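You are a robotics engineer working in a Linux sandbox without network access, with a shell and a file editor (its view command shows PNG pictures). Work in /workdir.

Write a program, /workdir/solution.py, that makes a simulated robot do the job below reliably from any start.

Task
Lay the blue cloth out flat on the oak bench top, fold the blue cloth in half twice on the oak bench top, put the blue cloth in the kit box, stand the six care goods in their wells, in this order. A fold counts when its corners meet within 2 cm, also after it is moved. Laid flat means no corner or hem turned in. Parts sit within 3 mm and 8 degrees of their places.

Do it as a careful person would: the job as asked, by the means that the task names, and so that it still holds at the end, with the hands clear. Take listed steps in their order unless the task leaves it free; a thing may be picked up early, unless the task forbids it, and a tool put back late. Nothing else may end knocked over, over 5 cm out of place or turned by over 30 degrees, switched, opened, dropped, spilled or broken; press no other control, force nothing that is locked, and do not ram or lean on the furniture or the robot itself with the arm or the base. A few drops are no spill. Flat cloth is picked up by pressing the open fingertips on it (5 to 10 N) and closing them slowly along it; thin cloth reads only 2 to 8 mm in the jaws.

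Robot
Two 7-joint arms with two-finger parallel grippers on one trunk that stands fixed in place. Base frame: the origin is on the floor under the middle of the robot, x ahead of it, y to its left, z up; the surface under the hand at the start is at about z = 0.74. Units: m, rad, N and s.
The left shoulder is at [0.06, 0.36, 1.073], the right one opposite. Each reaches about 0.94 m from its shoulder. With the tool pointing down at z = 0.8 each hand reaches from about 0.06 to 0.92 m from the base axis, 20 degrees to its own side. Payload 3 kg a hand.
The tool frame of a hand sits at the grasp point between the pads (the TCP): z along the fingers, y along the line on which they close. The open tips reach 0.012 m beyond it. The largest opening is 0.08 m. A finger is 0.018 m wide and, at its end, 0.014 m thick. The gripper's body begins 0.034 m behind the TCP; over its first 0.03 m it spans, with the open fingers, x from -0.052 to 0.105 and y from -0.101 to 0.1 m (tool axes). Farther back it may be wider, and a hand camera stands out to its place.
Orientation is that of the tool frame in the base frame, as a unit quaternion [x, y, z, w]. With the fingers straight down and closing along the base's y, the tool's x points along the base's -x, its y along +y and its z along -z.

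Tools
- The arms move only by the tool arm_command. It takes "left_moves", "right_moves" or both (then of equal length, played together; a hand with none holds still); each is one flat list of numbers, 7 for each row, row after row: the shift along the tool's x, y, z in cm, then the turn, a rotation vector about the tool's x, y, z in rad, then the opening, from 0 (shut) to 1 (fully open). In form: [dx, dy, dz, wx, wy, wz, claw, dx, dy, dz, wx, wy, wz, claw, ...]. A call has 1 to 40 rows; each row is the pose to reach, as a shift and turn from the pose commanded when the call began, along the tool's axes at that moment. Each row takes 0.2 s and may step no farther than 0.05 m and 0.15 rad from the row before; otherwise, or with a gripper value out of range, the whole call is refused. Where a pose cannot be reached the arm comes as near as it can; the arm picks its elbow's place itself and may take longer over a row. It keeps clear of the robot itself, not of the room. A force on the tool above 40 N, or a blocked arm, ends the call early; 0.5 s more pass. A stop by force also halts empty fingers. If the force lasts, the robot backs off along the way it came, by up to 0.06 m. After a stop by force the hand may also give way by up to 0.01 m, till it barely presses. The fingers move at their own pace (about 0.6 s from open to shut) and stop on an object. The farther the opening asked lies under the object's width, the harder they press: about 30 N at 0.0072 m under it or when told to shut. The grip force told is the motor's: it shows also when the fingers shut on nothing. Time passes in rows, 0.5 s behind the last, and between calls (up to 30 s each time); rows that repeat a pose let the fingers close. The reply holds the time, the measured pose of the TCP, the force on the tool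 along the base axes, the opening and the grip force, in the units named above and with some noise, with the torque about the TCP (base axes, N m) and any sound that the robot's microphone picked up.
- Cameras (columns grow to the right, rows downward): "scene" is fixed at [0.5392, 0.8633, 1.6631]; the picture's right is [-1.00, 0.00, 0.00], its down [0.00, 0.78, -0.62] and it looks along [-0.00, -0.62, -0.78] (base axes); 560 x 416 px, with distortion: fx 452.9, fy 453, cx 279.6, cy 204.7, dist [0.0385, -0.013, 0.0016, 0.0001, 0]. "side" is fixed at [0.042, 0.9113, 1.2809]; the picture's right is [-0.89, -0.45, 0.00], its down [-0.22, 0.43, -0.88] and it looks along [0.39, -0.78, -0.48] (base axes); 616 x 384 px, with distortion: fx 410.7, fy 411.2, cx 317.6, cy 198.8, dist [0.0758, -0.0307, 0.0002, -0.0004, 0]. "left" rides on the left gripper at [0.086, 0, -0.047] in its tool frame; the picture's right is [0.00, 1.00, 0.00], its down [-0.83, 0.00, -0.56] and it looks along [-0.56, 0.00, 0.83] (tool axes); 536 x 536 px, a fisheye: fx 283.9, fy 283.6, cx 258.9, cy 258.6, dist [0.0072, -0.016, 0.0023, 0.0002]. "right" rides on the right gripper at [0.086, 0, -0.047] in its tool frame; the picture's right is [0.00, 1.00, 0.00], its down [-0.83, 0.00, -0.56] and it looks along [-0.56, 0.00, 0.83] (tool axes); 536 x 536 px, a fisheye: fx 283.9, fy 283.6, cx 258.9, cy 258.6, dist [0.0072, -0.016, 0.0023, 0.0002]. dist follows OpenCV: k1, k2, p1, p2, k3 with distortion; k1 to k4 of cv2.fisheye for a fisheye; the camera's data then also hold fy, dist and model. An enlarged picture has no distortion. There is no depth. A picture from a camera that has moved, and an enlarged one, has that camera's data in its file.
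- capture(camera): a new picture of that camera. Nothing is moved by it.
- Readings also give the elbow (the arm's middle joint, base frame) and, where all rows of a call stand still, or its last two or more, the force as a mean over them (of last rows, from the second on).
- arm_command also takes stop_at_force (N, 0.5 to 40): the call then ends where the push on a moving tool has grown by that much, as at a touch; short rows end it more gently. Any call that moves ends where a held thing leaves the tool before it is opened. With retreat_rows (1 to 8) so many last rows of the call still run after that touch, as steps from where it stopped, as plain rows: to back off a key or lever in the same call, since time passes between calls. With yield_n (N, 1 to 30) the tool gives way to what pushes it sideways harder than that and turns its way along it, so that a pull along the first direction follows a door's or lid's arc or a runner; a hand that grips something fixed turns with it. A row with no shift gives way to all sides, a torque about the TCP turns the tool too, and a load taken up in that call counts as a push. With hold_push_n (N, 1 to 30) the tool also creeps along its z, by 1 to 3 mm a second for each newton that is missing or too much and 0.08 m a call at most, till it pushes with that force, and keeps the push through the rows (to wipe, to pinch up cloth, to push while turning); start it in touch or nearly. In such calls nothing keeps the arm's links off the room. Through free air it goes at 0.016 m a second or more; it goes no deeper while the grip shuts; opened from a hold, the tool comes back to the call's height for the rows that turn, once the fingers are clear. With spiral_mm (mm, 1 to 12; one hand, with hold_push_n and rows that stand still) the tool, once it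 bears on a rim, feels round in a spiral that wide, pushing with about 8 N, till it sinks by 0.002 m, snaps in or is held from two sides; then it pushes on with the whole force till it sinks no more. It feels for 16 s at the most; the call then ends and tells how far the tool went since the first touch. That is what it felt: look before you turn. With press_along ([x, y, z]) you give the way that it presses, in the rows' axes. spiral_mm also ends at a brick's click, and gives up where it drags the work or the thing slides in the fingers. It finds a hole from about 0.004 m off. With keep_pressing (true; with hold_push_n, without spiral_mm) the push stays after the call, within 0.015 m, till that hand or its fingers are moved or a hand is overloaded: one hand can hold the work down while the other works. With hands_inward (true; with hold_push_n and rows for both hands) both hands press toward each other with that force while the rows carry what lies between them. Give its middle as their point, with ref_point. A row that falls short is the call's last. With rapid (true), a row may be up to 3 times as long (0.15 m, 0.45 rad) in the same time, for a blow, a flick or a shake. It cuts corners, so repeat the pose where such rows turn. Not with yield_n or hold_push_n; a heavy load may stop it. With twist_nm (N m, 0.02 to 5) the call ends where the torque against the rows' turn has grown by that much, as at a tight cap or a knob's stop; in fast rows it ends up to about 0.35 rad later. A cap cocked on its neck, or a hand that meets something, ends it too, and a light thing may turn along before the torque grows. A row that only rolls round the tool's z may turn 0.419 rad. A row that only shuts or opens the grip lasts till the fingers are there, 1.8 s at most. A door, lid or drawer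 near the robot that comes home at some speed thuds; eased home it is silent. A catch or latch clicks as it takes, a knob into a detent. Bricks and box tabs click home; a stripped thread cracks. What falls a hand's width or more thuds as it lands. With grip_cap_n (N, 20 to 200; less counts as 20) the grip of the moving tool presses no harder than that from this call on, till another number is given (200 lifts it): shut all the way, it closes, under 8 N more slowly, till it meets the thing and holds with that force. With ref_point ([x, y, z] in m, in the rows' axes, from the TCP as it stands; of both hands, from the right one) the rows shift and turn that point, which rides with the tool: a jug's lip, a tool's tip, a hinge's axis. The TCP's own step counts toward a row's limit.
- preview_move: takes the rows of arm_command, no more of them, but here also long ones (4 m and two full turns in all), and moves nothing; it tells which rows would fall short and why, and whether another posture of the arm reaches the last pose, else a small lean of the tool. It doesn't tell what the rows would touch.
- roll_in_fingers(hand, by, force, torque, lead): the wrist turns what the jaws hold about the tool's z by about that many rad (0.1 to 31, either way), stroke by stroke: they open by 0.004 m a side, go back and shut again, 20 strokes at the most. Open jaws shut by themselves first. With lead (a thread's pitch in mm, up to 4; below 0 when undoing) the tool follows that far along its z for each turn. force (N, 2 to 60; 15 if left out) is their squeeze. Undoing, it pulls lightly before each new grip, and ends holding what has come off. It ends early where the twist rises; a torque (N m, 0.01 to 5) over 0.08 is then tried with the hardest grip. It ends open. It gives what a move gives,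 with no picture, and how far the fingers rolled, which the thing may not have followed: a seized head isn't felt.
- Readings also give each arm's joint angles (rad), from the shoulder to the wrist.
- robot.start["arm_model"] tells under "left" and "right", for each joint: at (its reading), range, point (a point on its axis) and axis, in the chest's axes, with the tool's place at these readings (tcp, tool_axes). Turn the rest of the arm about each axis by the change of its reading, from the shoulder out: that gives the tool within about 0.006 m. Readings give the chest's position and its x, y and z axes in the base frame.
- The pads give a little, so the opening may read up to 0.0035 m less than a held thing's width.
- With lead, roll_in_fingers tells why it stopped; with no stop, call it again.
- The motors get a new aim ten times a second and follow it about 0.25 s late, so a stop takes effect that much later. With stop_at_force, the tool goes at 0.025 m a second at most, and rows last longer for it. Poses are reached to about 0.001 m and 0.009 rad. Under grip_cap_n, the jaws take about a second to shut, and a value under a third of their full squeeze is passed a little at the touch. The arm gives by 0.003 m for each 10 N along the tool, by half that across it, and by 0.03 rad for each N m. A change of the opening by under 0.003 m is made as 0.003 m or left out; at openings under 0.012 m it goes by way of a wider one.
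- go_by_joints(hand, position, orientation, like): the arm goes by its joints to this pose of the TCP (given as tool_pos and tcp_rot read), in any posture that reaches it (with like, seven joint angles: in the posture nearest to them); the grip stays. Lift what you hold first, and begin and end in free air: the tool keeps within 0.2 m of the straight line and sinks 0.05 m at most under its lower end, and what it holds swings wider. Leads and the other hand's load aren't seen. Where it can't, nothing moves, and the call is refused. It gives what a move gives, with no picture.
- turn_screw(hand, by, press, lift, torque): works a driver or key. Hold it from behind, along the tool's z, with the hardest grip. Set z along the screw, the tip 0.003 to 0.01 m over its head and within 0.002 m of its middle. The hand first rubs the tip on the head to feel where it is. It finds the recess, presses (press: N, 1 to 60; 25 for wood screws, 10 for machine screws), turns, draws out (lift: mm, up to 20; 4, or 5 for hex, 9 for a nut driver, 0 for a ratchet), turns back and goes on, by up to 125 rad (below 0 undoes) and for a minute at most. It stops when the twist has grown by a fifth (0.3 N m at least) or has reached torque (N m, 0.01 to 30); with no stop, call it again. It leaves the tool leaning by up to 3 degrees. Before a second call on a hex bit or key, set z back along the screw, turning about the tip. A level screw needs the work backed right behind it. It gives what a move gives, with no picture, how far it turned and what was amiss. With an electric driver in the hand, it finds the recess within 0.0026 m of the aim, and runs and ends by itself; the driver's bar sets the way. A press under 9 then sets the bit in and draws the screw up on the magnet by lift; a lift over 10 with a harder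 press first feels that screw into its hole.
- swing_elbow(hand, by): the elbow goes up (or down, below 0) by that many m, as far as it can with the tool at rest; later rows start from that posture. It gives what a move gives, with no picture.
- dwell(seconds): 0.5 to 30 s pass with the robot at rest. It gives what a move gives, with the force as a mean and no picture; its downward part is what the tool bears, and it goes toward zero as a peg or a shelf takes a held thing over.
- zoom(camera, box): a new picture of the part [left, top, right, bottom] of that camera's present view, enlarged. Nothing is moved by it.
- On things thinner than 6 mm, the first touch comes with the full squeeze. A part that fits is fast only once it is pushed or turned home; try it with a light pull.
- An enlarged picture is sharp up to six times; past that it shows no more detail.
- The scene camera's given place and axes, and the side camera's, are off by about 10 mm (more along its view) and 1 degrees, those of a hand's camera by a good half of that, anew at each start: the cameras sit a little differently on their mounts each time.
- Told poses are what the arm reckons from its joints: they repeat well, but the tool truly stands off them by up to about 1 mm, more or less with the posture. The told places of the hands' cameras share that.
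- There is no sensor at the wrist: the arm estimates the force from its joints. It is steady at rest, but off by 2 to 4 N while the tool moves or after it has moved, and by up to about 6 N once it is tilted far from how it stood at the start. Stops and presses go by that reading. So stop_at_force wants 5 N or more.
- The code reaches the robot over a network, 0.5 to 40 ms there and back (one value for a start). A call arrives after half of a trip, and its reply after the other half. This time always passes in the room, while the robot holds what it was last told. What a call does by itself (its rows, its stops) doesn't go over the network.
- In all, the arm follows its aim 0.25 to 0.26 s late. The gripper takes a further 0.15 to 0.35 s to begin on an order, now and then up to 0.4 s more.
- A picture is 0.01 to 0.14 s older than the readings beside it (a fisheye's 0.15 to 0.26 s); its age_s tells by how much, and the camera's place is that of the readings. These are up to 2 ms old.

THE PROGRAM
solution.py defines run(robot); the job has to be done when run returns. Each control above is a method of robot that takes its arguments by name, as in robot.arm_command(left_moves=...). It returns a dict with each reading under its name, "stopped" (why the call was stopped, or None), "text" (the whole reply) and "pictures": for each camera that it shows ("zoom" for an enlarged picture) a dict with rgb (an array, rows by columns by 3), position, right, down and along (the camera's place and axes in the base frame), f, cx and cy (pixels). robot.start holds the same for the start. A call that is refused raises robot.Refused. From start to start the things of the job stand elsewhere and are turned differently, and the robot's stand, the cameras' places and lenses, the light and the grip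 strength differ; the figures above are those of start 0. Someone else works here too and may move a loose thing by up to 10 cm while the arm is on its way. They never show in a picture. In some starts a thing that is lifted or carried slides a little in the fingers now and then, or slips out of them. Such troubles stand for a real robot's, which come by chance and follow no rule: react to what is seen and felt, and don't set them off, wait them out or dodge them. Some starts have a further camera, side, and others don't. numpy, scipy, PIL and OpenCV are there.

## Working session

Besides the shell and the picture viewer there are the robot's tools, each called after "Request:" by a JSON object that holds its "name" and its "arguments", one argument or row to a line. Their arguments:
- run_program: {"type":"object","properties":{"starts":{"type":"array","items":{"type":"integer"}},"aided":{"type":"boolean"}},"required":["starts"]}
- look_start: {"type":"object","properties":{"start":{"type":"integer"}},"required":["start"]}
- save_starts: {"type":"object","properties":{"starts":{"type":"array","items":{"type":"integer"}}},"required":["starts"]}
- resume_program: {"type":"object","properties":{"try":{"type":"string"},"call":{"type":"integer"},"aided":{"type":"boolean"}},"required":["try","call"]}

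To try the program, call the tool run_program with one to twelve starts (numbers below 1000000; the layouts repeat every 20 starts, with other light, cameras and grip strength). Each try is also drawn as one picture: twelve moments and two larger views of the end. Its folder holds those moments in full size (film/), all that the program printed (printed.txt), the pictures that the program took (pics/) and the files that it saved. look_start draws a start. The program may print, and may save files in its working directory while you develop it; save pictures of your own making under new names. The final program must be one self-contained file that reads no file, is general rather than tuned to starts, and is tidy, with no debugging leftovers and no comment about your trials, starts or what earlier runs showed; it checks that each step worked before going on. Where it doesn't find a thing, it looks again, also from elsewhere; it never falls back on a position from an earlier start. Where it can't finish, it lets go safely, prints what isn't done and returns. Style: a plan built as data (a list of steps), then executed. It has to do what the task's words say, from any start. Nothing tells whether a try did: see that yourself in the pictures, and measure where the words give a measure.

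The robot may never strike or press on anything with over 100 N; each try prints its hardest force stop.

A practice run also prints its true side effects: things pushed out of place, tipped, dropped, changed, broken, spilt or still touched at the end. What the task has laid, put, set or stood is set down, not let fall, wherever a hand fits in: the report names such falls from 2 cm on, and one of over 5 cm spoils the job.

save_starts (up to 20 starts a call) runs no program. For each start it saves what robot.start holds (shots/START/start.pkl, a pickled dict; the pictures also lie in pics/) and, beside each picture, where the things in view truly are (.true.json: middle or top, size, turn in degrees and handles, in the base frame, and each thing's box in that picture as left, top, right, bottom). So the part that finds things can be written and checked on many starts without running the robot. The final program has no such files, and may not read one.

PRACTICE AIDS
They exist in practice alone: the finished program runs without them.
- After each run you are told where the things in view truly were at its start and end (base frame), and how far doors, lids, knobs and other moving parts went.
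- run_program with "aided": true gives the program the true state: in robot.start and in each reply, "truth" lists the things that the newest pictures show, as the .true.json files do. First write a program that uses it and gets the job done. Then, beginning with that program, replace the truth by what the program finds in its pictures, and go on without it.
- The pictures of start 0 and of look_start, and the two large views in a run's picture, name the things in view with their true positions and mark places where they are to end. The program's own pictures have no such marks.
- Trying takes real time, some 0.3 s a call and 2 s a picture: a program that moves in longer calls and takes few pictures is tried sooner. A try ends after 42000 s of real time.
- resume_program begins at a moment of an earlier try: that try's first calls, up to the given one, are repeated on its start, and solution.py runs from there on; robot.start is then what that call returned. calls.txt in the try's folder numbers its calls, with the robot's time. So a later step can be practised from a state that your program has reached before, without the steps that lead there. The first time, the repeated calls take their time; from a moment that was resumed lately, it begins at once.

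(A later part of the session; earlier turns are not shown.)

```bash
cd /workdir && cat src/d_shape.py src/e_room.py
```

```text
# ---------------------------------------------------------------- the cloth's outline

CLOTH_SIDE = 0.285
BLUNT = 0.0095                  # a corner that falls this short is turned in
STEP = 0.002                    # between the points of an outline

# inward: heading of the bisector; squareness: near 1 for a right angle with straight legs
Vertex = namedtuple("Vertex", "index xy inward angle squareness")
# xy: where two hems would meet; short: how far before that the cloth ends
Tip = namedtuple("Tip", "xy outward short")


def cross(a, b):
    return a[..., 0] * b[..., 1] - a[..., 1] * b[..., 0]


class Shape:
    """The outline of the cloth from above, counter-clockwise."""

    def __init__(self, outline):
        ring = np.vstack([outline, outline[:1]])
        run = np.r_[0, np.cumsum(norm(np.diff(ring, axis=0)))]
        points = np.array([np.interp(np.arange(0, run[-1], STEP), run, column) for column in ring.T]).T
        area = cross(points, np.roll(points, -1, 0)).sum() / 2
        self.points, self.area = points[::int(np.sign(area))], abs(area)
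        moments = cv2.moments(np.float32(self.points))
        self.middle = np.array([moments["m10"], moments["m01"]]) / moments["m00"]
        self.frame = frame = cv2.boxPoints(cv2.minAreaRect(np.float32(self.points * 1000))) / 1000
        self.centre = frame.mean(0)
        self.sides = sorted((frame[1] - frame[0], frame[2] - frame[1]), key=norm)
        self.missing = norm(frame[:, None] - self.points).min(1).max()      # of the worst corner of the frame
        self.vertices = self.find_vertices()
        self.corners = [max(self.vertices, key=lambda v: v.xy @ (corner - self.centre), default=None) for corner in frame]

    def stretch(self, first, last):
        return self.points[np.arange(first, last + 1) % len(self.points)]

    def find_vertices(self, leg=14):
        ahead, behind = (np.roll(self.points, k, 0) - self.points for k in (-leg, leg))
        angle = np.arctan2(cross(ahead, behind), (ahead * behind).sum(1)) % (2 * np.pi)
        sharpest = np.min([np.roll(angle, k) for k in range(-leg, leg + 1)], axis=0)
        vertices = []
        for i in np.flatnonzero((angle == sharpest) & (angle < 2.4)):
            legs = [self.stretch(i + 2, i + 25), self.stretch(i - 25, i - 2)[::-1]]
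            opening = (heading(legs[1][-1] - legs[1][0]) - heading(legs[0][-1] - legs[0][0])) % (2 * np.pi)
            squareness = np.exp(-((opening - np.pi / 2) / 0.35) ** 2 - (max(map(bulge, legs)) / 0.005) ** 2)
            vertices.append(Vertex(i, self.points[i], heading(ahead[i]) + angle[i] / 2, angle[i], squareness))
        return vertices

    def bulge_between(self, a, b):
        """How far the outline strays from the straight line between two vertices, on the nearer way round."""
        i, j = sorted((a.index, b.index))
        return min(bulge(self.stretch(i, j)), bulge(self.stretch(j, i + len(self.points))))

    def spans(self, apart):
        """The lengths between corners that are so many apart: 1 for the hems, 2 for the diagonals."""
        places = np.array([corner.xy for corner in self.corners])
        return norm(places - np.roll(places, -apart, 0))

    def is_nearly_square(self):
        return self.area > 0.84 * CLOTH_SIDE ** 2 and self.missing < 0.04 and norm(self.sides[1]) < CLOTH_SIDE + 0.03

    def tip_at(self, corner):
        """Extends the two hems near a corner of the frame until they meet."""
        outward = unit(heading(corner - self.centre))
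        near = self.points[np.abs(norm(self.points - corner) - 0.075) < 0.03]
        hems = [near[side * cross(near - corner, outward) > 0] for side in (1, -1)]
        (p, u), (q, v) = ((hem.mean(0), np.linalg.svd(hem - hem.mean(0))[2][0]) for hem in hems)
        meet = p + u * cross(q - p, v) / cross(u, v)
        return Tip(meet, outward, float(((meet - self.points) @ outward).min()))

    def tips(self):
        return [self.tip_at(corner) for corner in self.frame]

    def shows_four_corners(self):
        return (self.area > 0.62 * CLOTH_SIDE ** 2 and len(self.vertices) >= 4 and self.spans(1).min() > 0.17
                and all(corner.angle < 2.0 for corner in self.corners))

    def middle_lines(self):
        """The middle of the four corners, and the two lines that join the middles of opposite hems."""
        places = np.array([corner.xy for corner in self.corners])
        middles = (places + np.roll(places, -1, 0)) / 2
        return places.mean(0), middles[:2] - middles[2:]

    def is_flat(self, slack):
        """Whether all four tips show, and no hem or diagonal is short by more than this."""
        return (self.is_nearly_square() and self.shows_four_corners() and max(tip.short for tip in self.tips()) < BLUNT
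                and self.spans(1).min() > CLOTH_SIDE - slack and self.spans(2).min() > np.sqrt(2) * (CLOTH_SIDE - slack)
                and self.area > 0.93 * CLOTH_SIDE ** 2)

    def is_oblong(self, short, long, within):
        """Whether it fills a rectangle of this size out to its corners."""
        size = norm(np.array(self.sides))
        return bool(len(self.vertices) >= 4 and np.abs(size - [short, long]).max() < within
                    and self.missing < within + 0.004 and self.area > (size[0] - within) * (size[1] - within))


def bulge(points):
    chord = points[-1] - points[0]
    return np.abs(cross(points - points[0], chord)).max() / max(norm(chord), 1e-6)


def pair_merit(shape, a, b):
    """How likely two vertices are the ends of one hem."""
    length = norm(a.xy - b.xy)
    hem = np.exp(-(shape.bulge_between(a, b) / 0.025) ** 2 - ((length - CLOTH_SIDE + 0.005) / 0.03) ** 2)
    pointed = sum(min(2.4 - vertex.angle, 0.8) for vertex in (a, b))
    return a.squareness + b.squareness + 2 * hem + 0.5 * pointed + 2 * (1 - abs(length / CLOTH_SIDE - 1))

# ---------------------------------------------------------------- what is where

BAY_FROM_WELLS = 0.145          # from the middle of the wells to the middle of the cloth's compartment
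BAY_SIDE = 0.182
BOX_TOP_Z = 0.766


class Room:
    """The bench, the box, the goods and the bystanders, as last seen."""

    def __init__(self, arms):
        self.arms = arms
        self.edges = None           # near x, far x, right y, left y
        self.wells = {}             # good -> place of its well
        self.bay = None             # middle of the cloth's compartment
        self.goods = {}             # good -> place
        self.seated = set()
        self.bystanders = np.zeros((0, 4))
        self.work = None            # middle of the square on which the cloth is worked

    def survey(self):
        """Looks over the bench with both hands, and calibrates their cameras on its edges."""
        arms = self.arms
        views = {h: [arms.look(h)] for h in HANDS}
        for x, y, yaw, height in ((0.54, 0.30, 0.0, 0.42), (0.62, 0.24, np.pi / 2, 0.29), (0.53, 0.26, np.pi, 0.39)):
            arms.travel({h: view_pose((x, y * SIDE[h]), -SIDE[h] * yaw, height) for h in HANDS}, rest=1)
            for h in HANDS:
                views[h].append(arms.look(h))
        arms.mount, self.edges = calibrate(views)
        arms.walls = (self.edges[1] + 0.005, self.edges[2] - 0.005)
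        views = views["left"] + views["right"]
        low, high = self.edges[[0, 2]], self.edges[[1, 3]]
        wells = max((find_wells(view, low, high, 0.001) for view in views[4:]), key=len)
        if len(wells) < 4:
            raise Trouble("the wells are not in view")
        self.measure_box(np.median(wells[:, :2], axis=0))
        self.look_for_goods(views)
        self.bystanders = self.find_bystanders(views)
        left_of_box = self.bay[1] + BAY_SIDE / 2 + 0.055 + CLOTH_SIDE / 2
        self.work = np.array([max(self.edges[0] + 0.045, 0.385) + CLOTH_SIDE / 2, max(left_of_box, 0.08)])

    def measure_box(self, around):
        """Looks at the wells from several sides, which also refines the right camera's mount."""
        arms, views, sightings = self.arms, [], []
        for yaw, back in ((np.pi, 0.0), (np.pi / 2, 0.0), (0.0, 0.0), (0.0, 0.07), (np.pi / 4, 0.02), (2.3, 0.04)):
            arms.travel({"left": parked("left"), "right": pitched(around - back * unit(yaw), 0.91, yaw, 0)}, rest=1)
            view = arms.look("right")
            wells = find_wells(view, around - 0.22, around + 0.22)
            if len(wells) == len(GOODS):
                around = wells[:, :2].mean(0)
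                views.append(view)
                sightings.append(wells)
            if len(views) == 4:
                break
        else:
            raise Trouble("the six wells were not seen from several sides")
        arms.mount["right"], places = refine_mount(views, sightings, arms.mount["right"])
        self.wells = dict(zip(sorted(GOODS, key=lambda good: good.width), places))
        across = np.linalg.svd(places - places.mean(0))[2][1]
        bays = places.mean(0) + BAY_FROM_WELLS * np.array([across, -across])
        colours = sum(warmth(view.sample(view.colour, at_height(bays[None], BENCH_Z))[0]) for view in views)
        self.bay = bays[np.argmin(colours)]

    def find_bystanders(self, views, grain=0.005):
        """Posts round whatever hides the oak from every view, besides the cloth, the box and the goods."""
        low, high = self.edges[[0, 2]] + 0.02, self.edges[[1, 3]] - 0.02
        plans = np.array([view.plan(low, high, BENCH_Z, grain) for view in views])
        oak = (warmth(plans) > 0.12) & (warmth(plans) < 0.42)
        blue = (warmth(plans) < -0.12) & (plans[..., 1] > plans[..., 0])
        disc = cv2.getStructuringElement(cv2.MORPH_ELLIPSE, (9, 9))
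        cloth = cv2.dilate((~oak.any(0) & (blue.sum(0) > 1)).astype(np.uint8), disc)
        hidden = cv2.morphologyEx((~oak.any(0) & (cloth == 0)).astype(np.uint8), cv2.MORPH_OPEN, disc)
        known = np.array([self.bay, self.wells_middle(), *self.goods.values()])
        rims = [rim[::2] for rim, _ in outlines(hidden, low, grain) if norm(rim.mean(0) - known).min() > 0.08]
        return np.array([[*xy, 0.006, BENCH_Z + 0.10] for rim in rims for xy in rim]).reshape(-1, 4)

    def wells_middle(self):
        return np.mean(list(self.wells.values()), axis=0)

    def box_heading(self):
        return heading(self.wells_middle() - self.bay)

    def follow_box(self, view, least=1):
        """Moves the box, as remembered, onto the empty wells in this view. Returns how far, or None if too few show."""
        seen = find_wells(view, self.wells_middle() - 0.2, self.wells_middle() + 0.2)
        empty = [good for good in GOODS if good not in self.seated]
        known = np.array([self.wells[good] for good in empty]).reshape(-1, 2)
        alike = np.abs(seen[:, 2:] - [good.width + WELL_PLAY for good in empty]) < 0.003
        options = []
        for (i, k), turn in product(np.argwhere(alike), np.arange(-0.6, 0.61, 0.02)):
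            moved = turned(known - known[k], turn) + seen[i, :2]
            near = alike * np.maximum(0.005 - norm(seen[:, None, :2] - moved), 0)
            options.append((near.sum() - 0.01 * norm(moved - known).mean(), turn, np.argwhere(near > 0).tolist()))
        _, turn, pairs = max(options, default=(0, 0, []))
        if len(pairs) < least:
            return None
        now, before = (places[index, :2] for places, index in zip((seen, known), np.transpose(pairs)))

        def follow(xy):
            return turned(xy - before.mean(0), turn) + now.mean(0)

        self.bay = follow(self.bay)
        self.wells = {good: follow(xy) for good, xy in self.wells.items()}
        self.wells.update({empty[k]: seen[i, :2] for i, k in pairs})
        self.goods.update({good: self.wells[good] for good in self.seated})
        return norm(now - before).max()

    def look_at_box(self):
        """Finds the box again while its wells are empty."""
        for yaw, height in ((np.pi / 2, 0.26), (0.0, 0.36), (np.pi, 0.36)):
            self.arms.travel({"right": within_reach("right", view_pose(self.wells_middle(), yaw, height))}, rest=1)
            if self.follow_box(self.arms.look("right"), least=4) is not None:
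                return
        raise Trouble("the box is not to be seen")

    def look_for_goods(self, views, goods=GOODS):
        """Updates the places of the goods that these views show; returns those that they don't."""
        found = {good: find_good(views, good, self.edges) for good in goods}
        self.goods.update({good: xy for good, xy in found.items() if xy is not None})
        return [good for good, xy in found.items() if xy is None]

    def overview(self, goods):
        """Looks from high up, and from elsewhere too, until all these goods have been seen."""
        near, (_, y) = self.edges[0], self.wells_middle()
        for xy, yaw in (((near + 0.22, y + 0.05), 0.0), ((near + 0.2, y + 0.25), 0.0),
                        ((near + 0.3, y - 0.05), np.pi), ((near + 0.15, y + 0.1), np.pi / 2)):
            self.arms.travel({"right": view_pose(xy, yaw, 0.37, 0.4)})
            goods = self.look_for_goods([self.arms.look("right")], goods)
            if not goods:
                break
        return goods

    def posts(self, but=None):
        """Everything that stands on the bench, as upright posts."""
        rows = [[*xy, good.width / 2, BENCH_Z + good.height + 0.004 * (good in self.seated)]
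                for good, xy in self.goods.items() if good != but]
        for u, v in product(np.arange(-0.09, 0.201, 0.01), np.arange(-0.09, 0.091, 0.01)):
            rim = max(-u, abs(v), u - 0.11) > 0.085
            if rim or u > 0.085:
                rows.append([*(self.bay + turned((u, v), self.box_heading())), 0.006, BOX_TOP_Z if rim else INSERT_Z])
        return np.concatenate([rows, self.bystanders])

    def clearance(self, pose, but=None):
        posts = self.posts(but)
        return clearance(pose, posts[norm(posts[:, :2] - xy_of(pose)) < 0.16], self.arms.walls)


    def goods_clearance(self, pose):
        posts = self.posts()
        return clearance(pose, posts[posts[:, 3] > BOX_TOP_Z], self.arms.walls)

    def in_cloths_way(self, xy):
        """Whether a good there would stand on the work square, or between it and the box."""
        return xy[1] > self.work[1] - 0.26 or (abs(xy[0] - self.bay[0]) < 0.12 and xy[1] > self.bay[1] - 0.09)
```

```bash
cd /workdir && cat src/f_goods.py src/h_plan.py
```

```text
# ---------------------------------------------------------------- handling the goods

HOVER_Z = 0.86
PITCHES = (0, -0.1, -0.2, -0.32, -0.45, -0.56, 0.15, 0.3, 0.45, 0.56)


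def grip_height(good, pitch):
    """Of the TCP above a good's foot: on its body, yet high enough for the fingertips to clear the box."""
    return max(0.035, good.height - 0.030) + 0.007 * abs(pitch)


class Goods:
    """Picks the care goods up with the right hand and stands them down again."""

    def __init__(self, arms, room):
        self.arms, self.room = arms, room
        self.taken = None           # the good last gripped
        self.pitch = 0.0            # of the fingers against it

    def best_pose(self, good, xy, foot_z, pitches):
        """The roomiest and most upright pose round a good that stands at xy, and its room."""
        middle, gap = middle_yaw("right", xy), good.width + 0.016
        posts = self.room.posts(but=good)
        posts = posts[norm(posts[:, :2] - xy) < 0.16]
        options = []
        for yaw, pitch in product(middle + np.arange(-2.5, 2.51, 0.2), pitches):
            pose = pitched(xy, foot_z + grip_height(good, pitch), yaw, pitch, gap)
            if all(in_reach("right", pose._replace(z=z)) for z in (pose.z, HOVER_Z, CLEAR_Z)):
                free = clearance(pose, posts, self.arms.walls)
                options.append((min(free, 0.012) - 0.012 * abs(pitch) - 0.001 * abs(yaw - middle + 0.6), pose, free))
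        if not options:
            raise Trouble(f"no pose reaches the {good.name}")
        return max(options)[1:]

    def sight_pose(self, pose):
        """A hovering pose, as the given one is turned, with the camera as nearly over it as can be."""
        hover = pose._replace(z=HOVER_Z + 0.02)
        ahead = 0.13 * np.tan(max(pitch_of(pose) - 0.1, 0.0))
        offset = rotation_of(hover).apply(CAMERA_ON_TOOL)[:2] + ahead * unit(pose.yaw)
        for share in (1.0, 0.7, 0.4):
            moved = shifted(hover, -share * offset)
            if in_reach("right", moved) and clearance(moved, self.room.bystanders, self.arms.walls) > 0.015:
                return moved
        return hover

    def sees_at(self, good, xy, within):
        found = find_good([self.arms.look("right")], good, self.room.edges)
        return found is not None and norm(found - xy) < within

    def aim_at(self, good):
        """Finds the good again from close by; returns the pose in which to grip it."""
        arms, room = self.arms, self.room
        for _ in range(3):
            pose, free = self.best_pose(good, room.goods[good], BENCH_Z, PITCHES)
            arms.travel({"right": pose._replace(z=CLEAR_Z)}, rest=1)
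            view = arms.look("right")
            if room.look_for_goods([view], [good]) and room.overview([good]):
                raise Trouble(f"the {good.name} is not to be seen")
            if norm(room.goods[good] - xy_of(pose)) > 0.015:
                continue
            aslant, _ = fit_crown(view, good, room.goods[good], span=0.012)
            arms.go({"right": [self.sight_pose(pose._replace(x=aslant[0], y=aslant[1]))]}, rest=1)
            xy, score = fit_crown(arms.look("right"), good, aslant, span=0.009)
            log('aim',good.name,'aslant',(aslant-xy)*1000,'hue',(room.goods[good]-xy)*1000,'true',(np.array(_TR[good.name]['centre'][:2])-xy)*1000 if good.name in _TR else '',np.array(pose[3:6]),'free',free,'score',score)
            room.goods[good] = xy
            if free < 0.001:
                raise Trouble(f"there is no room round the {good.name}")
            pose = pose._replace(x=xy[0], y=xy[1])
            arms.go({"right": [pose._replace(z=BENCH_Z + good.height + TIP + 0.012)]}, rest=1)
            if self.sees_at(good, xy, 0.012):
                return pose
        raise Trouble(f"the {good.name} was not where it had been seen")

    def pick(self, good):
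        arms = self.arms
        pose = self.aim_at(good)
        arms.go({"right": [pose]}, step=0.012, rest=1)
        arms.set_gap(["right"], 0.0)
        self.taken, self.pitch = good, pitch_of(pose)
        self.check_hold(good)
        arms.go({"right": [arms.pose("right")._replace(z=CLEAR_Z)]}, step=0.03)
        self.check_hold(good)

    def holds(self, good):
        return self.arms.asked_gap["right"] == 0 and -0.006 < self.arms.gap("right") - good.width < 0.004

    def check_hold(self, good):
        if not self.holds(good):
            raise Trouble(f"the {good.name} is not in the fingers")

    def lower(self, pose, from_z):
        """Lowers what is held towards the pose until it touches; returns how high above it that was."""
        arms = self.arms
        arms.go({"right": [pose._replace(z=from_z)]}, rest=1)
        arms.go({"right": [pose._replace(z=from_z)]})
        arms.move({"right": [pose._replace(z=pose.z - 0.002)]}, step=0.0025, rest=1, stop_at_force=6)
        return arms.pose("right").z - pose.z

    def release(self, good):
        """Lets go and rises. Returns whether the good stayed behind; if not, the jaws are shut on it again."""
        arms = self.arms
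        pose = arms.pose("right")._replace(gap=good.width + 0.016)
        if self.room.clearance(pose, but=good) < 0.003:
            pose = pose._replace(gap=good.width + 0.009)
        arms.set_gap(["right"], pose.gap)
        arms.go({"right": [pose._replace(z=CLEAR_Z)]}, step=0.03)
        self.room.goods[good] = xy_of(pose)
        if self.sees_at(good, xy_of(pose), 0.025):
            return True
        arms.set_gap(["right"], 0.0)
        return not self.holds(good)

    def free_spot(self, good):
        """A place on the bench, away from the cloth's square, where the good is easy to take again."""
        room = self.room
        spots = np.array(list(product(np.arange(room.edges[0] + 0.04, room.edges[1] - 0.12, 0.01),
                                      np.arange(room.edges[2] + 0.13, room.bay[1] + 0.02, 0.01))))
        reach = norm(spots - SHOULDER["right"][:2])
        spots = spots[(reach > 0.36) & (reach < 0.74) & (norm(spots - room.bay) > 0.15)]
        posts = room.posts(but=good)
        free = (norm(spots[:, None] - posts[:, :2]) - posts[:, 2] + 0.04 * (posts[:, 3] <= BOX_TOP_Z)).min(1)
        return spots[np.argmax(np.minimum(free, 0.10) + 0.1 * np.minimum(norm(spots - room.bay), 0.22)
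                               - 0.02 * norm(spots - room.wells[good]))]

    def set_aside(self, good):
        """Stands the held good on a free spot of the bench."""
        xy = self.free_spot(good)
        pose = self.best_pose(good, xy, BENCH_Z, [self.pitch])[0]._replace(gap=0.0)
        self.arms.travel({"right": pose._replace(z=CLEAR_Z)})
        self.check_hold(good)
        self.lower(pose, pose.z + 0.015)
        if not self.release(good):
            raise Trouble(f"the {good.name} did not leave the fingers")

    def aim_at_well(self, good):
        """Finds the good's well again from close by; returns the pose that seats the good, and its room."""
        arms, room = self.arms, self.room
        for attempt in range(4):
            pose, free = self.best_pose(good, room.wells[good], WELL_FLOOR_Z, [self.pitch])
            pose = pose._replace(gap=0.0)
            arms.travel({"right": self.sight_pose(pose)._replace(z=CLEAR_Z + 0.08 * (attempt % 2))}, rest=1)
            self.check_hold(good)
            moved = room.follow_box(arms.look("right"))
            log('well',good.name,moved,np.array(pose[3:6]),'free',free)
            if moved is not None and moved < 0.01 and attempt % 2 == 0:
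                return shifted(pose, room.wells[good] - xy_of(pose)), free
        raise Trouble(f"the well of the {good.name} is not to be seen")

    def seat(self, good):
        """Stands the held good in its well."""
        arms = self.arms
        pose, free = self.aim_at_well(good)
        if free < 0.0005:
            raise Trouble(f"there is no room round the well of the {good.name}")
        arms.go({"right": [pose._replace(z=CLEAR_Z)]})
        short = self.lower(pose, pose.z + INSERT_Z - WELL_FLOOR_Z + 0.014)
        if short > 0.008:
            down = rotation_of(arms.pose("right")).inv().apply([0, 0, -1])
            arms.move({"right": [arms.pose("right")]}, rest=1, hold_push_n=10, spiral_mm=4,
                      press_along=[float(v) for v in down])
            short = arms.pose("right").z - pose.z
        log('seat',good.name,'short',short*1000,'off',(xy_of(arms.pose('right'))-xy_of(pose))*1000)
        if short > 0.012:
            raise Trouble(f"the {good.name} did not go into its well")
        if not self.release(good):
            raise Trouble(f"the {good.name} did not leave the fingers")
        self.room.seated.add(good)

    def take(self, good):
        if not (self.taken == good and self.holds(good)):
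            if good in self.room.overview([g for g in GOODS if g not in self.room.seated]):
                raise Trouble(f"the {good.name} is not to be seen")
            self.pick(good)

    def clear_away(self, good):
        """Stands the good aside if it is in the cloth's way."""
        room = self.room
        if good not in room.goods and room.overview([good]):
            raise Trouble(f"the {good.name} is not to be seen")
        if room.in_cloths_way(room.goods[good]):
            self.take(good)
            self.set_aside(good)

    def stand_in_well(self, good):
        self.take(good)
        self.seat(good)

    def let_go(self):
        """Stands a held good down on the bench; else opens the fingers and rises."""
        arms = self.arms
        arms.move({"right": [arms.pose("right")._replace(z=max(arms.pose("right").z, CLEAR_Z))]}, step=0.03)
        if self.taken and self.holds(self.taken):
            self.set_aside(self.taken)
        arms.unwind("right")

    def check_all(self):
        """Looks into the box once more."""
        room = self.room
        self.arms.travel({"right": within_reach("right", view_pose(room.wells_middle() + [-0.05, 0], 0.0, 0.26))}, rest=1)
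        view = self.arms.look("right")
        places = {good: find_good([view], good, room.edges) for good in GOODS}
        log('check',{g.name:None if xy is None else np.round((xy-room.wells[g])*1000) for g,xy in places.items()})


# ---------------------------------------------------------------- the plan

# undo: how to let go after a failure; back: how many steps earlier to begin again; vital: later steps depend on it
Step = namedtuple("Step", "name action undo tries back vital", defaults=(3, 0, True))


def make_plan(arms):
    room = Room(arms)
    goods, cloth = Goods(arms, room), Cloth(arms, room)
    spreader, folder = Spreader(cloth), Folder(cloth)
    return [
        Step("look over the bench", room.survey, arms.part_hands),
        *[Step(f"get the {good.name} out of the cloth's way", partial(goods.clear_away, good), goods.let_go,
               tries=5, vital=False) for good in GOODS],
        Step("lay the cloth out flat", spreader.spread, cloth.let_go, tries=2),
        Step("fold the cloth in half", folder.fold_first, cloth.let_go, tries=5, back=1),
        Step("fold the cloth in half again", folder.fold_second, cloth.let_go, tries=4, back=2),
        Step("put the cloth in the kit box", folder.stow, cloth.let_go, tries=3, back=3),
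        *[Step(f"stand the {good.name} in its well", partial(goods.stand_in_well, good), goods.let_go,
               tries=6, vital=False) for good in GOODS],
        Step("check the box", goods.check_all, goods.let_go, vital=False),
    ]


def execute(plan):
    """Takes the steps in their order, repeating those that fail. Returns the names of those not done."""
    failures, skipped, index = Counter(), [], 0
    while index < len(plan):
        step = plan[index]
        log('STEP',step.name,'call',_N[0]); TAG[0]='see_'+'-'.join(step.name.split()[:3:2]+step.name.split()[-1:])
        try:
            step.action()
            index += 1
        except Trouble as trouble:
            print(f"could not {step.name}: {trouble}")
            log('FAILED',trouble)
            with suppress(Trouble):
                step.undo()
            failures[index] += 1
            if failures[index] < step.tries and not (step.back and V.get('once')):
                index -= step.back
            elif step.vital and not V.get('once'):
                break
            else:
                skipped.append(step)
                index += 1
    return [step.name for step in skipped + plan[index:]]


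def run(robot):
    arms = Arms(robot)
    left_undone = execute(make_plan(arms))
    with suppress(Trouble):
        arms.travel({hand: parked(hand) for hand in HANDS})
    print("not done: " + "; ".join(left_undone) if left_undone else "the job is done")
```

```bash
cd /workdir && cat src/g_cloth.py
```

```text
# ---------------------------------------------------------------- handling the cloth

TOUCH_Z = BENCH_Z + TIP + 0.006     # of the TCP, just short of pressing on the cloth
PINCH_GAP = 0.044
SWINGS = (0, -0.4, 0.4, -0.8, 0.8)


class Cloth:
    """Looks at the cloth, pinches it and lets it go."""

    def __init__(self, arms, room):
        self.arms, self.room = arms, room
        self.shape = None
        self.shunned = []           # hands and places at which a pinch has just failed

    def outline_in(self, view, grain=0.001):
        room = self.room
        low, high = room.edges[[0, 2]] + 0.003, room.edges[[1, 3]] - 0.003
        plan = view.plan(low, high, BENCH_Z + 0.002, grain)
        blue = ((warmth(plan) < -0.02) & (plan[..., 1] > plan[..., 0])).astype(np.uint8)
        box = room.bay + turned([(-0.11, -0.11), (-0.11, 0.11), (0.22, 0.11), (0.22, -0.11)], room.box_heading())
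        in_box = cv2.fillConvexPoly(np.zeros_like(blue), np.int32((box - low)[:, ::-1] / grain), 1)
        blue &= (in_box == 0) | (plan[..., 1] > 1.28 * plan[..., 0] + 3)
        found = outlines(cv2.morphologyEx(blue, cv2.MORPH_OPEN, np.ones((3, 3))), low, grain)
        outline, area = max(found, key=lambda f: f[1], default=(None, 0.0))
        return Shape(outline) if area > 0.004 else None

    def aside(self, hand):
        """Where a hand waits while the other one works on the cloth."""
        x, y = self.room.work
        return Pose(x - 0.08, y + 0.44 * SIDE[hand], 0.98, -SIDE[hand] * np.pi / 2)

    def see(self, around=None):
        """Finds the cloth's outline from above; looks from elsewhere if it is not under the camera."""
        arms, work = self.arms, self.room.work
        for hand in HANDS:
            arms.unwind(hand)
        if around is None:
            around = work if self.shape else work + [0, 0.15]
        for shift in ((0, 0), (0, 0.25), (0, -0.25), (0.15, 0.1), (-0.1, 0.1)):
            hand = "left" if around[1] > work[1] + 0.05 else "right"
            above = view_pose(around - [0, 0.02 * SIDE[hand]], -SIDE[hand] * np.pi / 2, 0.38, 0.45)
            arms.travel({h: within_reach(h, above) if h == hand else self.aside(h) for h in HANDS}, rest=1)
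            self.shape = self.outline_in(arms.look(hand))
            if self.shape and norm(self.shape.middle - around) < 0.13:
                return self.shape
            around = self.shape.middle if self.shape else work + shift
        raise Trouble("the cloth is not to be seen")

    def pinch_poses(self, hand, xy, ridge, gap, swings=(0,)):
        """Poses that pinch up a ridge of about this heading at xy, the plainest first, with their cost."""
        middle, options = middle_yaw(hand, xy), []
        shunned = any(h == hand and norm(xy - place) < 0.01 for h, place in self.shunned)
        for flip, swing, pitch in product((0, np.pi), swings, (0, -0.15, 0.15, -0.3, 0.3, 0.45)):
            pose = pitched(xy, TOUCH_Z, wrap(ridge + flip + swing, middle), pitch, gap)
            if in_reach(hand, pose) and self.room.clearance(pose) > 0.004 and not shunned:
                options.append((0.5 * abs(swing) + abs(pitch) + 0.03 * abs(pose.yaw - middle), pose))
        return sorted(options)

    def pinch_one(self, hand, *spot):
        options = self.pinch_poses(hand, *spot)
        if not options:
            raise Trouble(f"the {hand} hand cannot reach the cloth")
        return {hand: options[0][1]}

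    def pinch_pair(self, spots, swings=(0,), turn=0.0):
        """The cost of poses for both hands that leave room between the arms, and the poses (None if there are none)."""
        options = [[(cost, pose, arm_balls(hand, pose)) for cost, pose in self.pinch_poses(hand, *spot, swings)
                    if abs(pose.yaw + turn - middle_yaw(hand, self.room.work + [0, 0.12 * SIDE[hand]])) < 2.3]
                   for hand, spot in zip(HANDS, spots)]
        for left, right in sorted(product(*options), key=lambda pair: pair[0][0] + pair[1][0]):
            if room_between(left[2], right[2]) > 0.029:
                return left[0] + right[0], dict(left=left[1], right=right[1])
        return np.inf, None

    def come_down(self, poses):
        """Brings the fingertips to just over the cloth, two hands from outside; an idle hand steps aside."""
        if not poses:
            raise Trouble("the hands cannot both reach the cloth")
        arms, middle = self.arms, middle_of(poses)
        self.shunned += [(h, xy_of(p)) for h, p in poses.items()]
        ways = {h: arms.route(h, self.aside(h)) for h in HANDS}
        for hand, pose in poses.items():
            outside, above = (within_reach(hand, shifted(pose, k * (xy_of(pose) - middle), 0.09)) for k in (0.25, 0))
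            ways[hand] = arms.route(hand, outside._replace(z=CLEAR_Z)) + [above, pose._replace(z=pose.z + 0.012)]
        arms.go(ways)
        arms.go({h: [p] for h, p in poses.items()}, step=0.012)

    def pinch(self, poses, drifts=None, force=7):
        """Presses the open fingertips on the cloth and shuts them slowly, drifting so that no hem is strained."""
        arms = self.arms
        self.come_down(poses)
        arms.move({h: [shifted(p, drifts[h] * k if drifts else (0, 0))._replace(gap=p.gap * (1 - k))
                       for k in np.linspace(0, 1, 9)] for h, p in poses.items()}, lead=3, rest=6, hold_push_n=force)
        self.lift(poses, 0.03)
        self.check_hold(poses)

    def gather(self, poses):
        """Pushes up an arch of cloth and shuts the fingers on it once they are off the bench, so that it stays upright."""
        arms = self.arms
        self.come_down(poses)
        arms.move({h: [p] for h, p in poses.items()}, rest=5, hold_push_n=9)
        arms.move({h: [p._replace(z=arms.pose(h).z, gap=gap) for gap in np.linspace(p.gap, 0.028, 4)]
                   for h, p in poses.items()}, lead=2, rest=5, hold_push_n=9)
        self.lift(poses, 0.016, step=0.006, rest=1)
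        arms.set_gap(poses, 0.0)
        self.check_hold(poses)

    def lift(self, hands, height, **options):
        self.arms.move({h: [shifted(self.arms.pose(h), (0, 0), height)] for h in hands}, **options)

    def check_hold(self, hands):
        log('hold',{h:self.arms.gap(h) for h in hands})
        if min(map(self.arms.gap, hands)) < 0.0007:
            raise Trouble("the cloth is not in the fingers")
        self.shunned = []

    def press_and_slide(self, slides, gap):
        """Presses lightly on the cloth while the hands slide and the fingers open to this gap; then lifts them."""
        arms = self.arms
        poses = {h: arms.pose(h) for h in slides}
        arms.move({h: [shifted(p, slides[h] * k)._replace(gap=p.gap + (gap - p.gap) * k) for k in np.linspace(0, 1, 6)]
                   for h, p in poses.items()}, lead=3, rest=2, hold_push_n=5)
        self.rise(slides)
        self.shunned = []

    def rise(self, hands):
        self.arms.go({h: [within_reach(h, shifted(self.arms.pose(h), (0, 0), 0.08))] for h in hands}, step=0.025)

    def carry(self, poses, stations, width=None):
        """The ways of one hand, or of two as a pair, through stations (middle, height over the bench, turn so far)."""
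        ways = {hand: [] for hand in poses}
        for (middle, height, turn), (hand, pose) in product(stations, poses.items()):
            offset = xy_of(pose) - middle_of(poses)
            xy = middle + turned(offset * width / 2 / norm(offset) if width else offset, turn)
            moved = Pose(*xy, BENCH_Z + height, pose.yaw + turn, *turned(pose[4:6], turn), 0.0)
            ways[hand].append(within_reach(hand, moved))
        return ways

    def let_go(self):
        """Lowers the cloth if it hangs from a hand, opens the fingers and takes the hands away."""
        arms = self.arms
        holding = [h for h in HANDS if arms.asked_gap[h] == 0 and arms.gap(h) > 0.0007]
        if holding:
            arms.move({h: [within_reach(h, arms.pose(h)._replace(z=min(arms.pose(h).z, BENCH_Z + 0.05)))] for h in holding})
            arms.set_gap(holding, 0.04)
        arms.part_hands()


def middle_of(poses):
    return np.mean([xy_of(pose) for pose in poses.values()], axis=0)


# ---------------------------------------------------------------- spreading the cloth

class Spreader:
    """Works on the cloth until it lies flat."""

    def __init__(self, cloth):
        self.cloth, self.arms, self.room = cloth, cloth.arms, cloth.room
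        self.strokes = 0            # along the diagonals, since it was last laid down
        self.stroked = None         # the direction of the last one
        self.was_blunt = False

    def spread(self, rounds=30):
        self.strokes = 0
        for done in range(rounds):
            shape = self.cloth.see()
            report(done,shape)
            if self.strokes >= 2 and shape.is_flat(0.011 + 0.0005 * done):
                return
            try:
                self.improve(shape)
            except Trouble as trouble:
                print("while spreading the cloth:", trouble)
                log('TROUBLE',trouble)
                self.cloth.let_go()
        raise Trouble("the cloth does not lie flat")

    def improve(self, shape):
        """Smooths a nearly square cloth; else hangs it by two corners, turning it over if a tip stays tucked under."""
        poses, over = None, False
        if shape.is_nearly_square():
            worst = max(shape.tips(), key=lambda tip: tip.short)
            blunt = worst.short > BLUNT
            if worst.short < 0.016 and self.strokes < (2 if blunt else 4) and shape.shows_four_corners():
                self.strokes += 1
                log('SMOOTH')
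                return self.smooth(shape)
            over = blunt and (self.strokes > 0 or self.was_blunt)
            self.was_blunt = blunt and not over
            hem = sorted(shape.corners, key=lambda v: v.xy[0] * (worst.xy[0] - shape.centre[0]))[:2]
            poses = self.cloth.pinch_pair([spot_at(v) for v in sorted(hem, key=lambda v: -v.xy[1])], SWINGS)[1]
        self.strokes = 0
        poses = poses or self.best_pair(shape)
        log('LAY' if poses else 'TOW',over,[np.array(p[:4]) for p in (poses or {}).values()])
        return self.stretch_and_lay(shape, poses, over) if poses else self.tow(shape)

    def best_pair(self, shape):
        """The poses for the two vertices that are most worth holding, or None."""
        pairs = [(pair_merit(shape, a, b), a, b) for a, b in permutations(shape.vertices, 2)
                 if norm(a.xy - b.xy) > 0.13 and abs(wrap(heading(a.xy - b.xy) - np.pi / 2)) < 1.45]
        best = (max((pair[0] for pair in pairs), default=0) - 1.5, None)
        for merit, a, b in sorted(pairs, key=lambda pair: -pair[0]):
            if merit < best[0]:
                break
            spots = [spot_at(a), spot_at(b)]
            turn = wrap(np.pi / 2 - heading(spots[0][0] - spots[1][0]))
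            cost, poses = self.cloth.pinch_pair(spots, SWINGS, turn)
            best = max(best, (merit - 0.5 * cost - 0.2 * abs(turn), poses), key=lambda option: option[0])
        return best[1]

    def tow(self, shape):
        """Drags the cloth to the work square; from the box's side, or if it is there already, it goes through the air."""
        cloth, way = self.cloth, self.room.work - shape.middle
        hand = "right" if way[1] > 0.12 else "left"
        aloft = hand == "right" or norm(way) < 0.05
        ahead = shape.points[np.argmax((shape.points - shape.middle) @ way
                                       - 3 * np.abs(cross(shape.points - shape.middle, way)))]
        share = 0.7 if aloft or shape.area > 0.4 * CLOTH_SIDE ** 2 else 0.1
        xy = shape.middle + share * (ahead - shape.middle)
        poses = cloth.pinch_one(hand, xy, heading(way), 0.05, (0, -0.5, 0.5, -1.0, 1.0))
        cloth.pinch(poses)
        if aloft:
            stations = [(xy, 0.30, 0), (self.room.work + [0.13, 0], 0.28, 0), (self.room.work - [0.13, 0], 0.03, 0)]
        else:
            stations = [(xy + way, 0.045, 0), (xy + way, 0.03, 0)]
        self.arms.go(cloth.carry(poses, stations))
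        self.arms.set_gap([hand], 0.05)

    def stretch_and_lay(self, shape, poses, over):
        """Hangs the cloth from both hands, draws it taut and lays it down behind them, the other way up if `over`."""
        arms, cloth = self.arms, self.cloth
        across = xy_of(poses["left"]) - xy_of(poses["right"])
        turn = wrap(np.pi / 2 - heading(across))
        way = np.array([np.sign(cross(across, shape.middle - middle_of(poses))) * (-1 if over else 1), 0])
        give = {h: SIDE[h] * PINCH_GAP / 2 * abs(cross(unit(p.yaw), across)) / norm(across) for h, p in poses.items()}
        cloth.pinch(poses, {h: -give[h] * across / norm(across) * (norm(across) > 0.2) for h in HANDS})
        middle, end = middle_of(poses), self.room.work + way * (CLOTH_SIDE / 2 - 0.03)
        start = end - 0.33 * way + [0, 0.02]
        arms.go(cloth.carry(poses, [(middle + (start - middle) * k ** 2, 0.10 + 0.21 * k ** 0.5, turn * k)
                                    for k in np.linspace(0.1, 1, 5)], arms.span()))
        arms.move(cloth.carry(poses, [(start, 0.31, turn)], 0.35), step=0.005, stop_at_force=6)
        log('stretched',round(arms.span(),3))
        end[1] += max(0.0, arms.span() - 0.25) * 0.7
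        slope = ((0, 0.29), (0.35, 0.235), (0.92, 0.035), (1, 0.03 if over else TOUCH_Z - BENCH_Z))
        arms.go(cloth.carry(poses, [(start + (end - start) * k, height, turn) for k, height in slope], arms.span()),
                step=0.035)
        if over:
            arms.set_gap(HANDS, PINCH_GAP)
            cloth.rise(HANDS)
        else:
            cloth.press_and_slide({h: 0.015 * way + [0, give[h]] for h in HANDS}, PINCH_GAP)

    def smooth(self, shape):
        """Strokes two opposite tips outward, presses them down and draws their diagonal straight."""
        diagonals = [sorted((corner.xy for corner in shape.corners[i::2]), key=lambda xy: -xy[1]) for i in (0, 1)]
        if self.strokes == 1:
            left, right = min(diagonals, key=lambda d: norm(d[0] - d[1]))
        else:
            left, right = min(diagonals, key=lambda d: abs((d[0] - d[1]) @ self.stroked))
        outward = self.stroked = unit(heading(left - right))
        poses = self.cloth.pinch_pair([(left - 0.05 * outward, heading(outward), 0.0),
                                       (right + 0.05 * outward, heading(outward), 0.0)], SWINGS)[1]
        self.cloth.come_down(poses)
        self.arms.go({h: [shifted(p, SIDE[h] * outward * reach, -0.002) for reach in (0, 0.029)]
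                      for h, p in poses.items()}, step=0.008)
        slack = max(CLOTH_SIDE * np.sqrt(2) - norm(left - right), 0.0)
        self.cloth.press_and_slide({h: SIDE[h] * outward * (slack / 2 + 0.003) for h in HANDS}, 0.0)


def spot_at(vertex):
    """Where to pinch a vertex of the outline, the heading of the ridge, and the opening."""
    inset = np.clip(0.027 / np.tan(vertex.angle / 2), 0.02, 0.035)
    return vertex.xy + inset * unit(vertex.inward), vertex.inward, PINCH_GAP


# ---------------------------------------------------------------- folding the cloth and putting it away

class Folder:
    """Folds the flat cloth twice and draws it into the box."""

    def __init__(self, cloth):
        self.cloth, self.arms, self.room = cloth, cloth.arms, cloth.room

    def hang_and_lay(self, poses, ridge, end, way, sweep, drop=0.0):
        """Lifts the cloth by the ridge until both halves hang, and lays them down together, the fold leading."""
        arms, cloth = self.arms, self.cloth
        turn = wrap(heading(way) + np.pi / 2 - ridge, 0, np.pi)
        start = end - way * (sweep + 0.13)
        arms.go(cloth.carry(poses, [(middle_of(poses), 0.17, 0), (start, 0.17, turn)]), step=0.025, rest=2)
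        cloth.check_hold(poses)
        hang(arms,poses,start,way)
        arms.go(cloth.carry(poses, [(start, 0.16-drop, turn), (end - 0.13 * way, 0.105, turn),
                                    (end - 0.015 * way, 0.03, turn), (end, 0.021, turn)]), step=0.025)
        if drop:
            arms.set_gap(poses, 0.03)
            arms.go({h: [shifted(arms.pose(h), way * 0.03, 0.02)] for h in poses}, step=0.02)
        else: arms.set_gap(poses, 0.02)
        cloth.rise(poses)

    def fold_first(self):
        cloth = self.cloth
        centre, lines = cloth.shape.middle_lines()
        line = max(lines, key=lambda line: abs(line[1]))
        line = line * np.sign(line[1]) * (1 - 0.044 / norm(line))
        poses = cloth.pinch_pair([(centre + SIDE[h] * line / 2, heading(line), FULL_GAP if V.get('gather') else PINCH_GAP) for h in HANDS])[1]
        (cloth.gather if V.get('gather') else cloth.pinch)(poses)
        self.hang_and_lay(poses, heading(line), self.room.work - [0.085, 0], unit(np.pi), 0.13, 0 if V.get('gather') else .01)
        shape = cloth.see(); report('f1',shape)
        if not shape.is_oblong(CLOTH_SIDE / 2, CLOTH_SIDE, 0.012):
            raise Trouble("the halves do not lie on each other")

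    def fold_second(self):
        cloth, bay = self.cloth, self.room.bay
        centre, lines = cloth.shape.middle_lines()
        ridge = heading(min(lines, key=norm))
        poses = cloth.pinch_one("left", centre, ridge, FULL_GAP)
        cloth.gather(poses)
        end = np.array([bay[0], max(bay[1] + BAY_SIDE / 2 + 0.08, 0.0)])
        self.hang_and_lay(poses, ridge, end, unit(-np.pi / 2), 0.16)
        shape = cloth.see(end + [0, 0.06]); report('f2',shape)
        if not shape.is_oblong(CLOTH_SIDE / 2, CLOTH_SIDE / 2, 0.012):
            raise Trouble("the quarters do not lie on each other")

    def stow(self, deep=0.022, gap=0.034):
        """Scoops up the pack's fold with the right hand and draws the pack over the rim into the box."""
        arms, cloth, room = self.arms, self.cloth, self.room
        shape = cloth.shape
        room.look_at_box()
        into = unit(room.box_heading())
        a, b = sorted((corner.xy for corner in shape.corners), key=lambda xy: xy @ into)[2:]
        way = unit(wrap(heading(a - b) + np.pi / 2, heading(into), np.pi))
        edge = shape.points[np.abs(cross(shape.points - (a + b) / 2, way)) < 0.01]
        xy = (a + b) / 2 + way * (((edge - (a + b) / 2) @ way).max() - deep + gap / 2)
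        turn = wrap(heading(into) - heading(way))
        stations = [(xy + 0.015 * way, 0.055, 0)] + [
            (room.bay + into * along, height, turn)
            for along, height in ((-0.11, 0.067), (-0.02, 0.067), (0.045, 0.028), (0.062, 0.023))]
        options = [(min(room.goods_clearance(p) for p in cloth.carry({"right": pose}, stations)["right"]), cost, pose)
                   for cost, pose in cloth.pinch_poses("right", xy, heading(way) + np.pi / 2, gap)]
        if not options:
            raise Trouble("the right hand cannot reach the pack")
        pose = min(options, key=lambda option: option[1] - 50 * min(option[0], 0.015))[2]
        poses = {"right": shifted(pose, (0, 0), 0.004)}
        cloth.pinch(poses, {"right": -way * gap / 2}, force=6)
        arms.go(cloth.carry(poses, stations), step=0.02)
        arms.set_gap(poses, 0.024)
        cloth.rise(poses)
        self.check_stowed()

    def check_stowed(self):
        room = self.room
        room.look_at_box()
        shape = self.cloth.see(room.bay); report('box',shape)
        if np.abs(turned(shape.points - room.bay, -room.box_heading())).max() > BAY_SIDE / 2:
            raise Trouble("the cloth is not inside the box")
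        if not shape.is_oblong(CLOTH_SIDE / 2, CLOTH_SIDE / 2, 0.014):
            raise Trouble("the cloth has not stayed folded")
```

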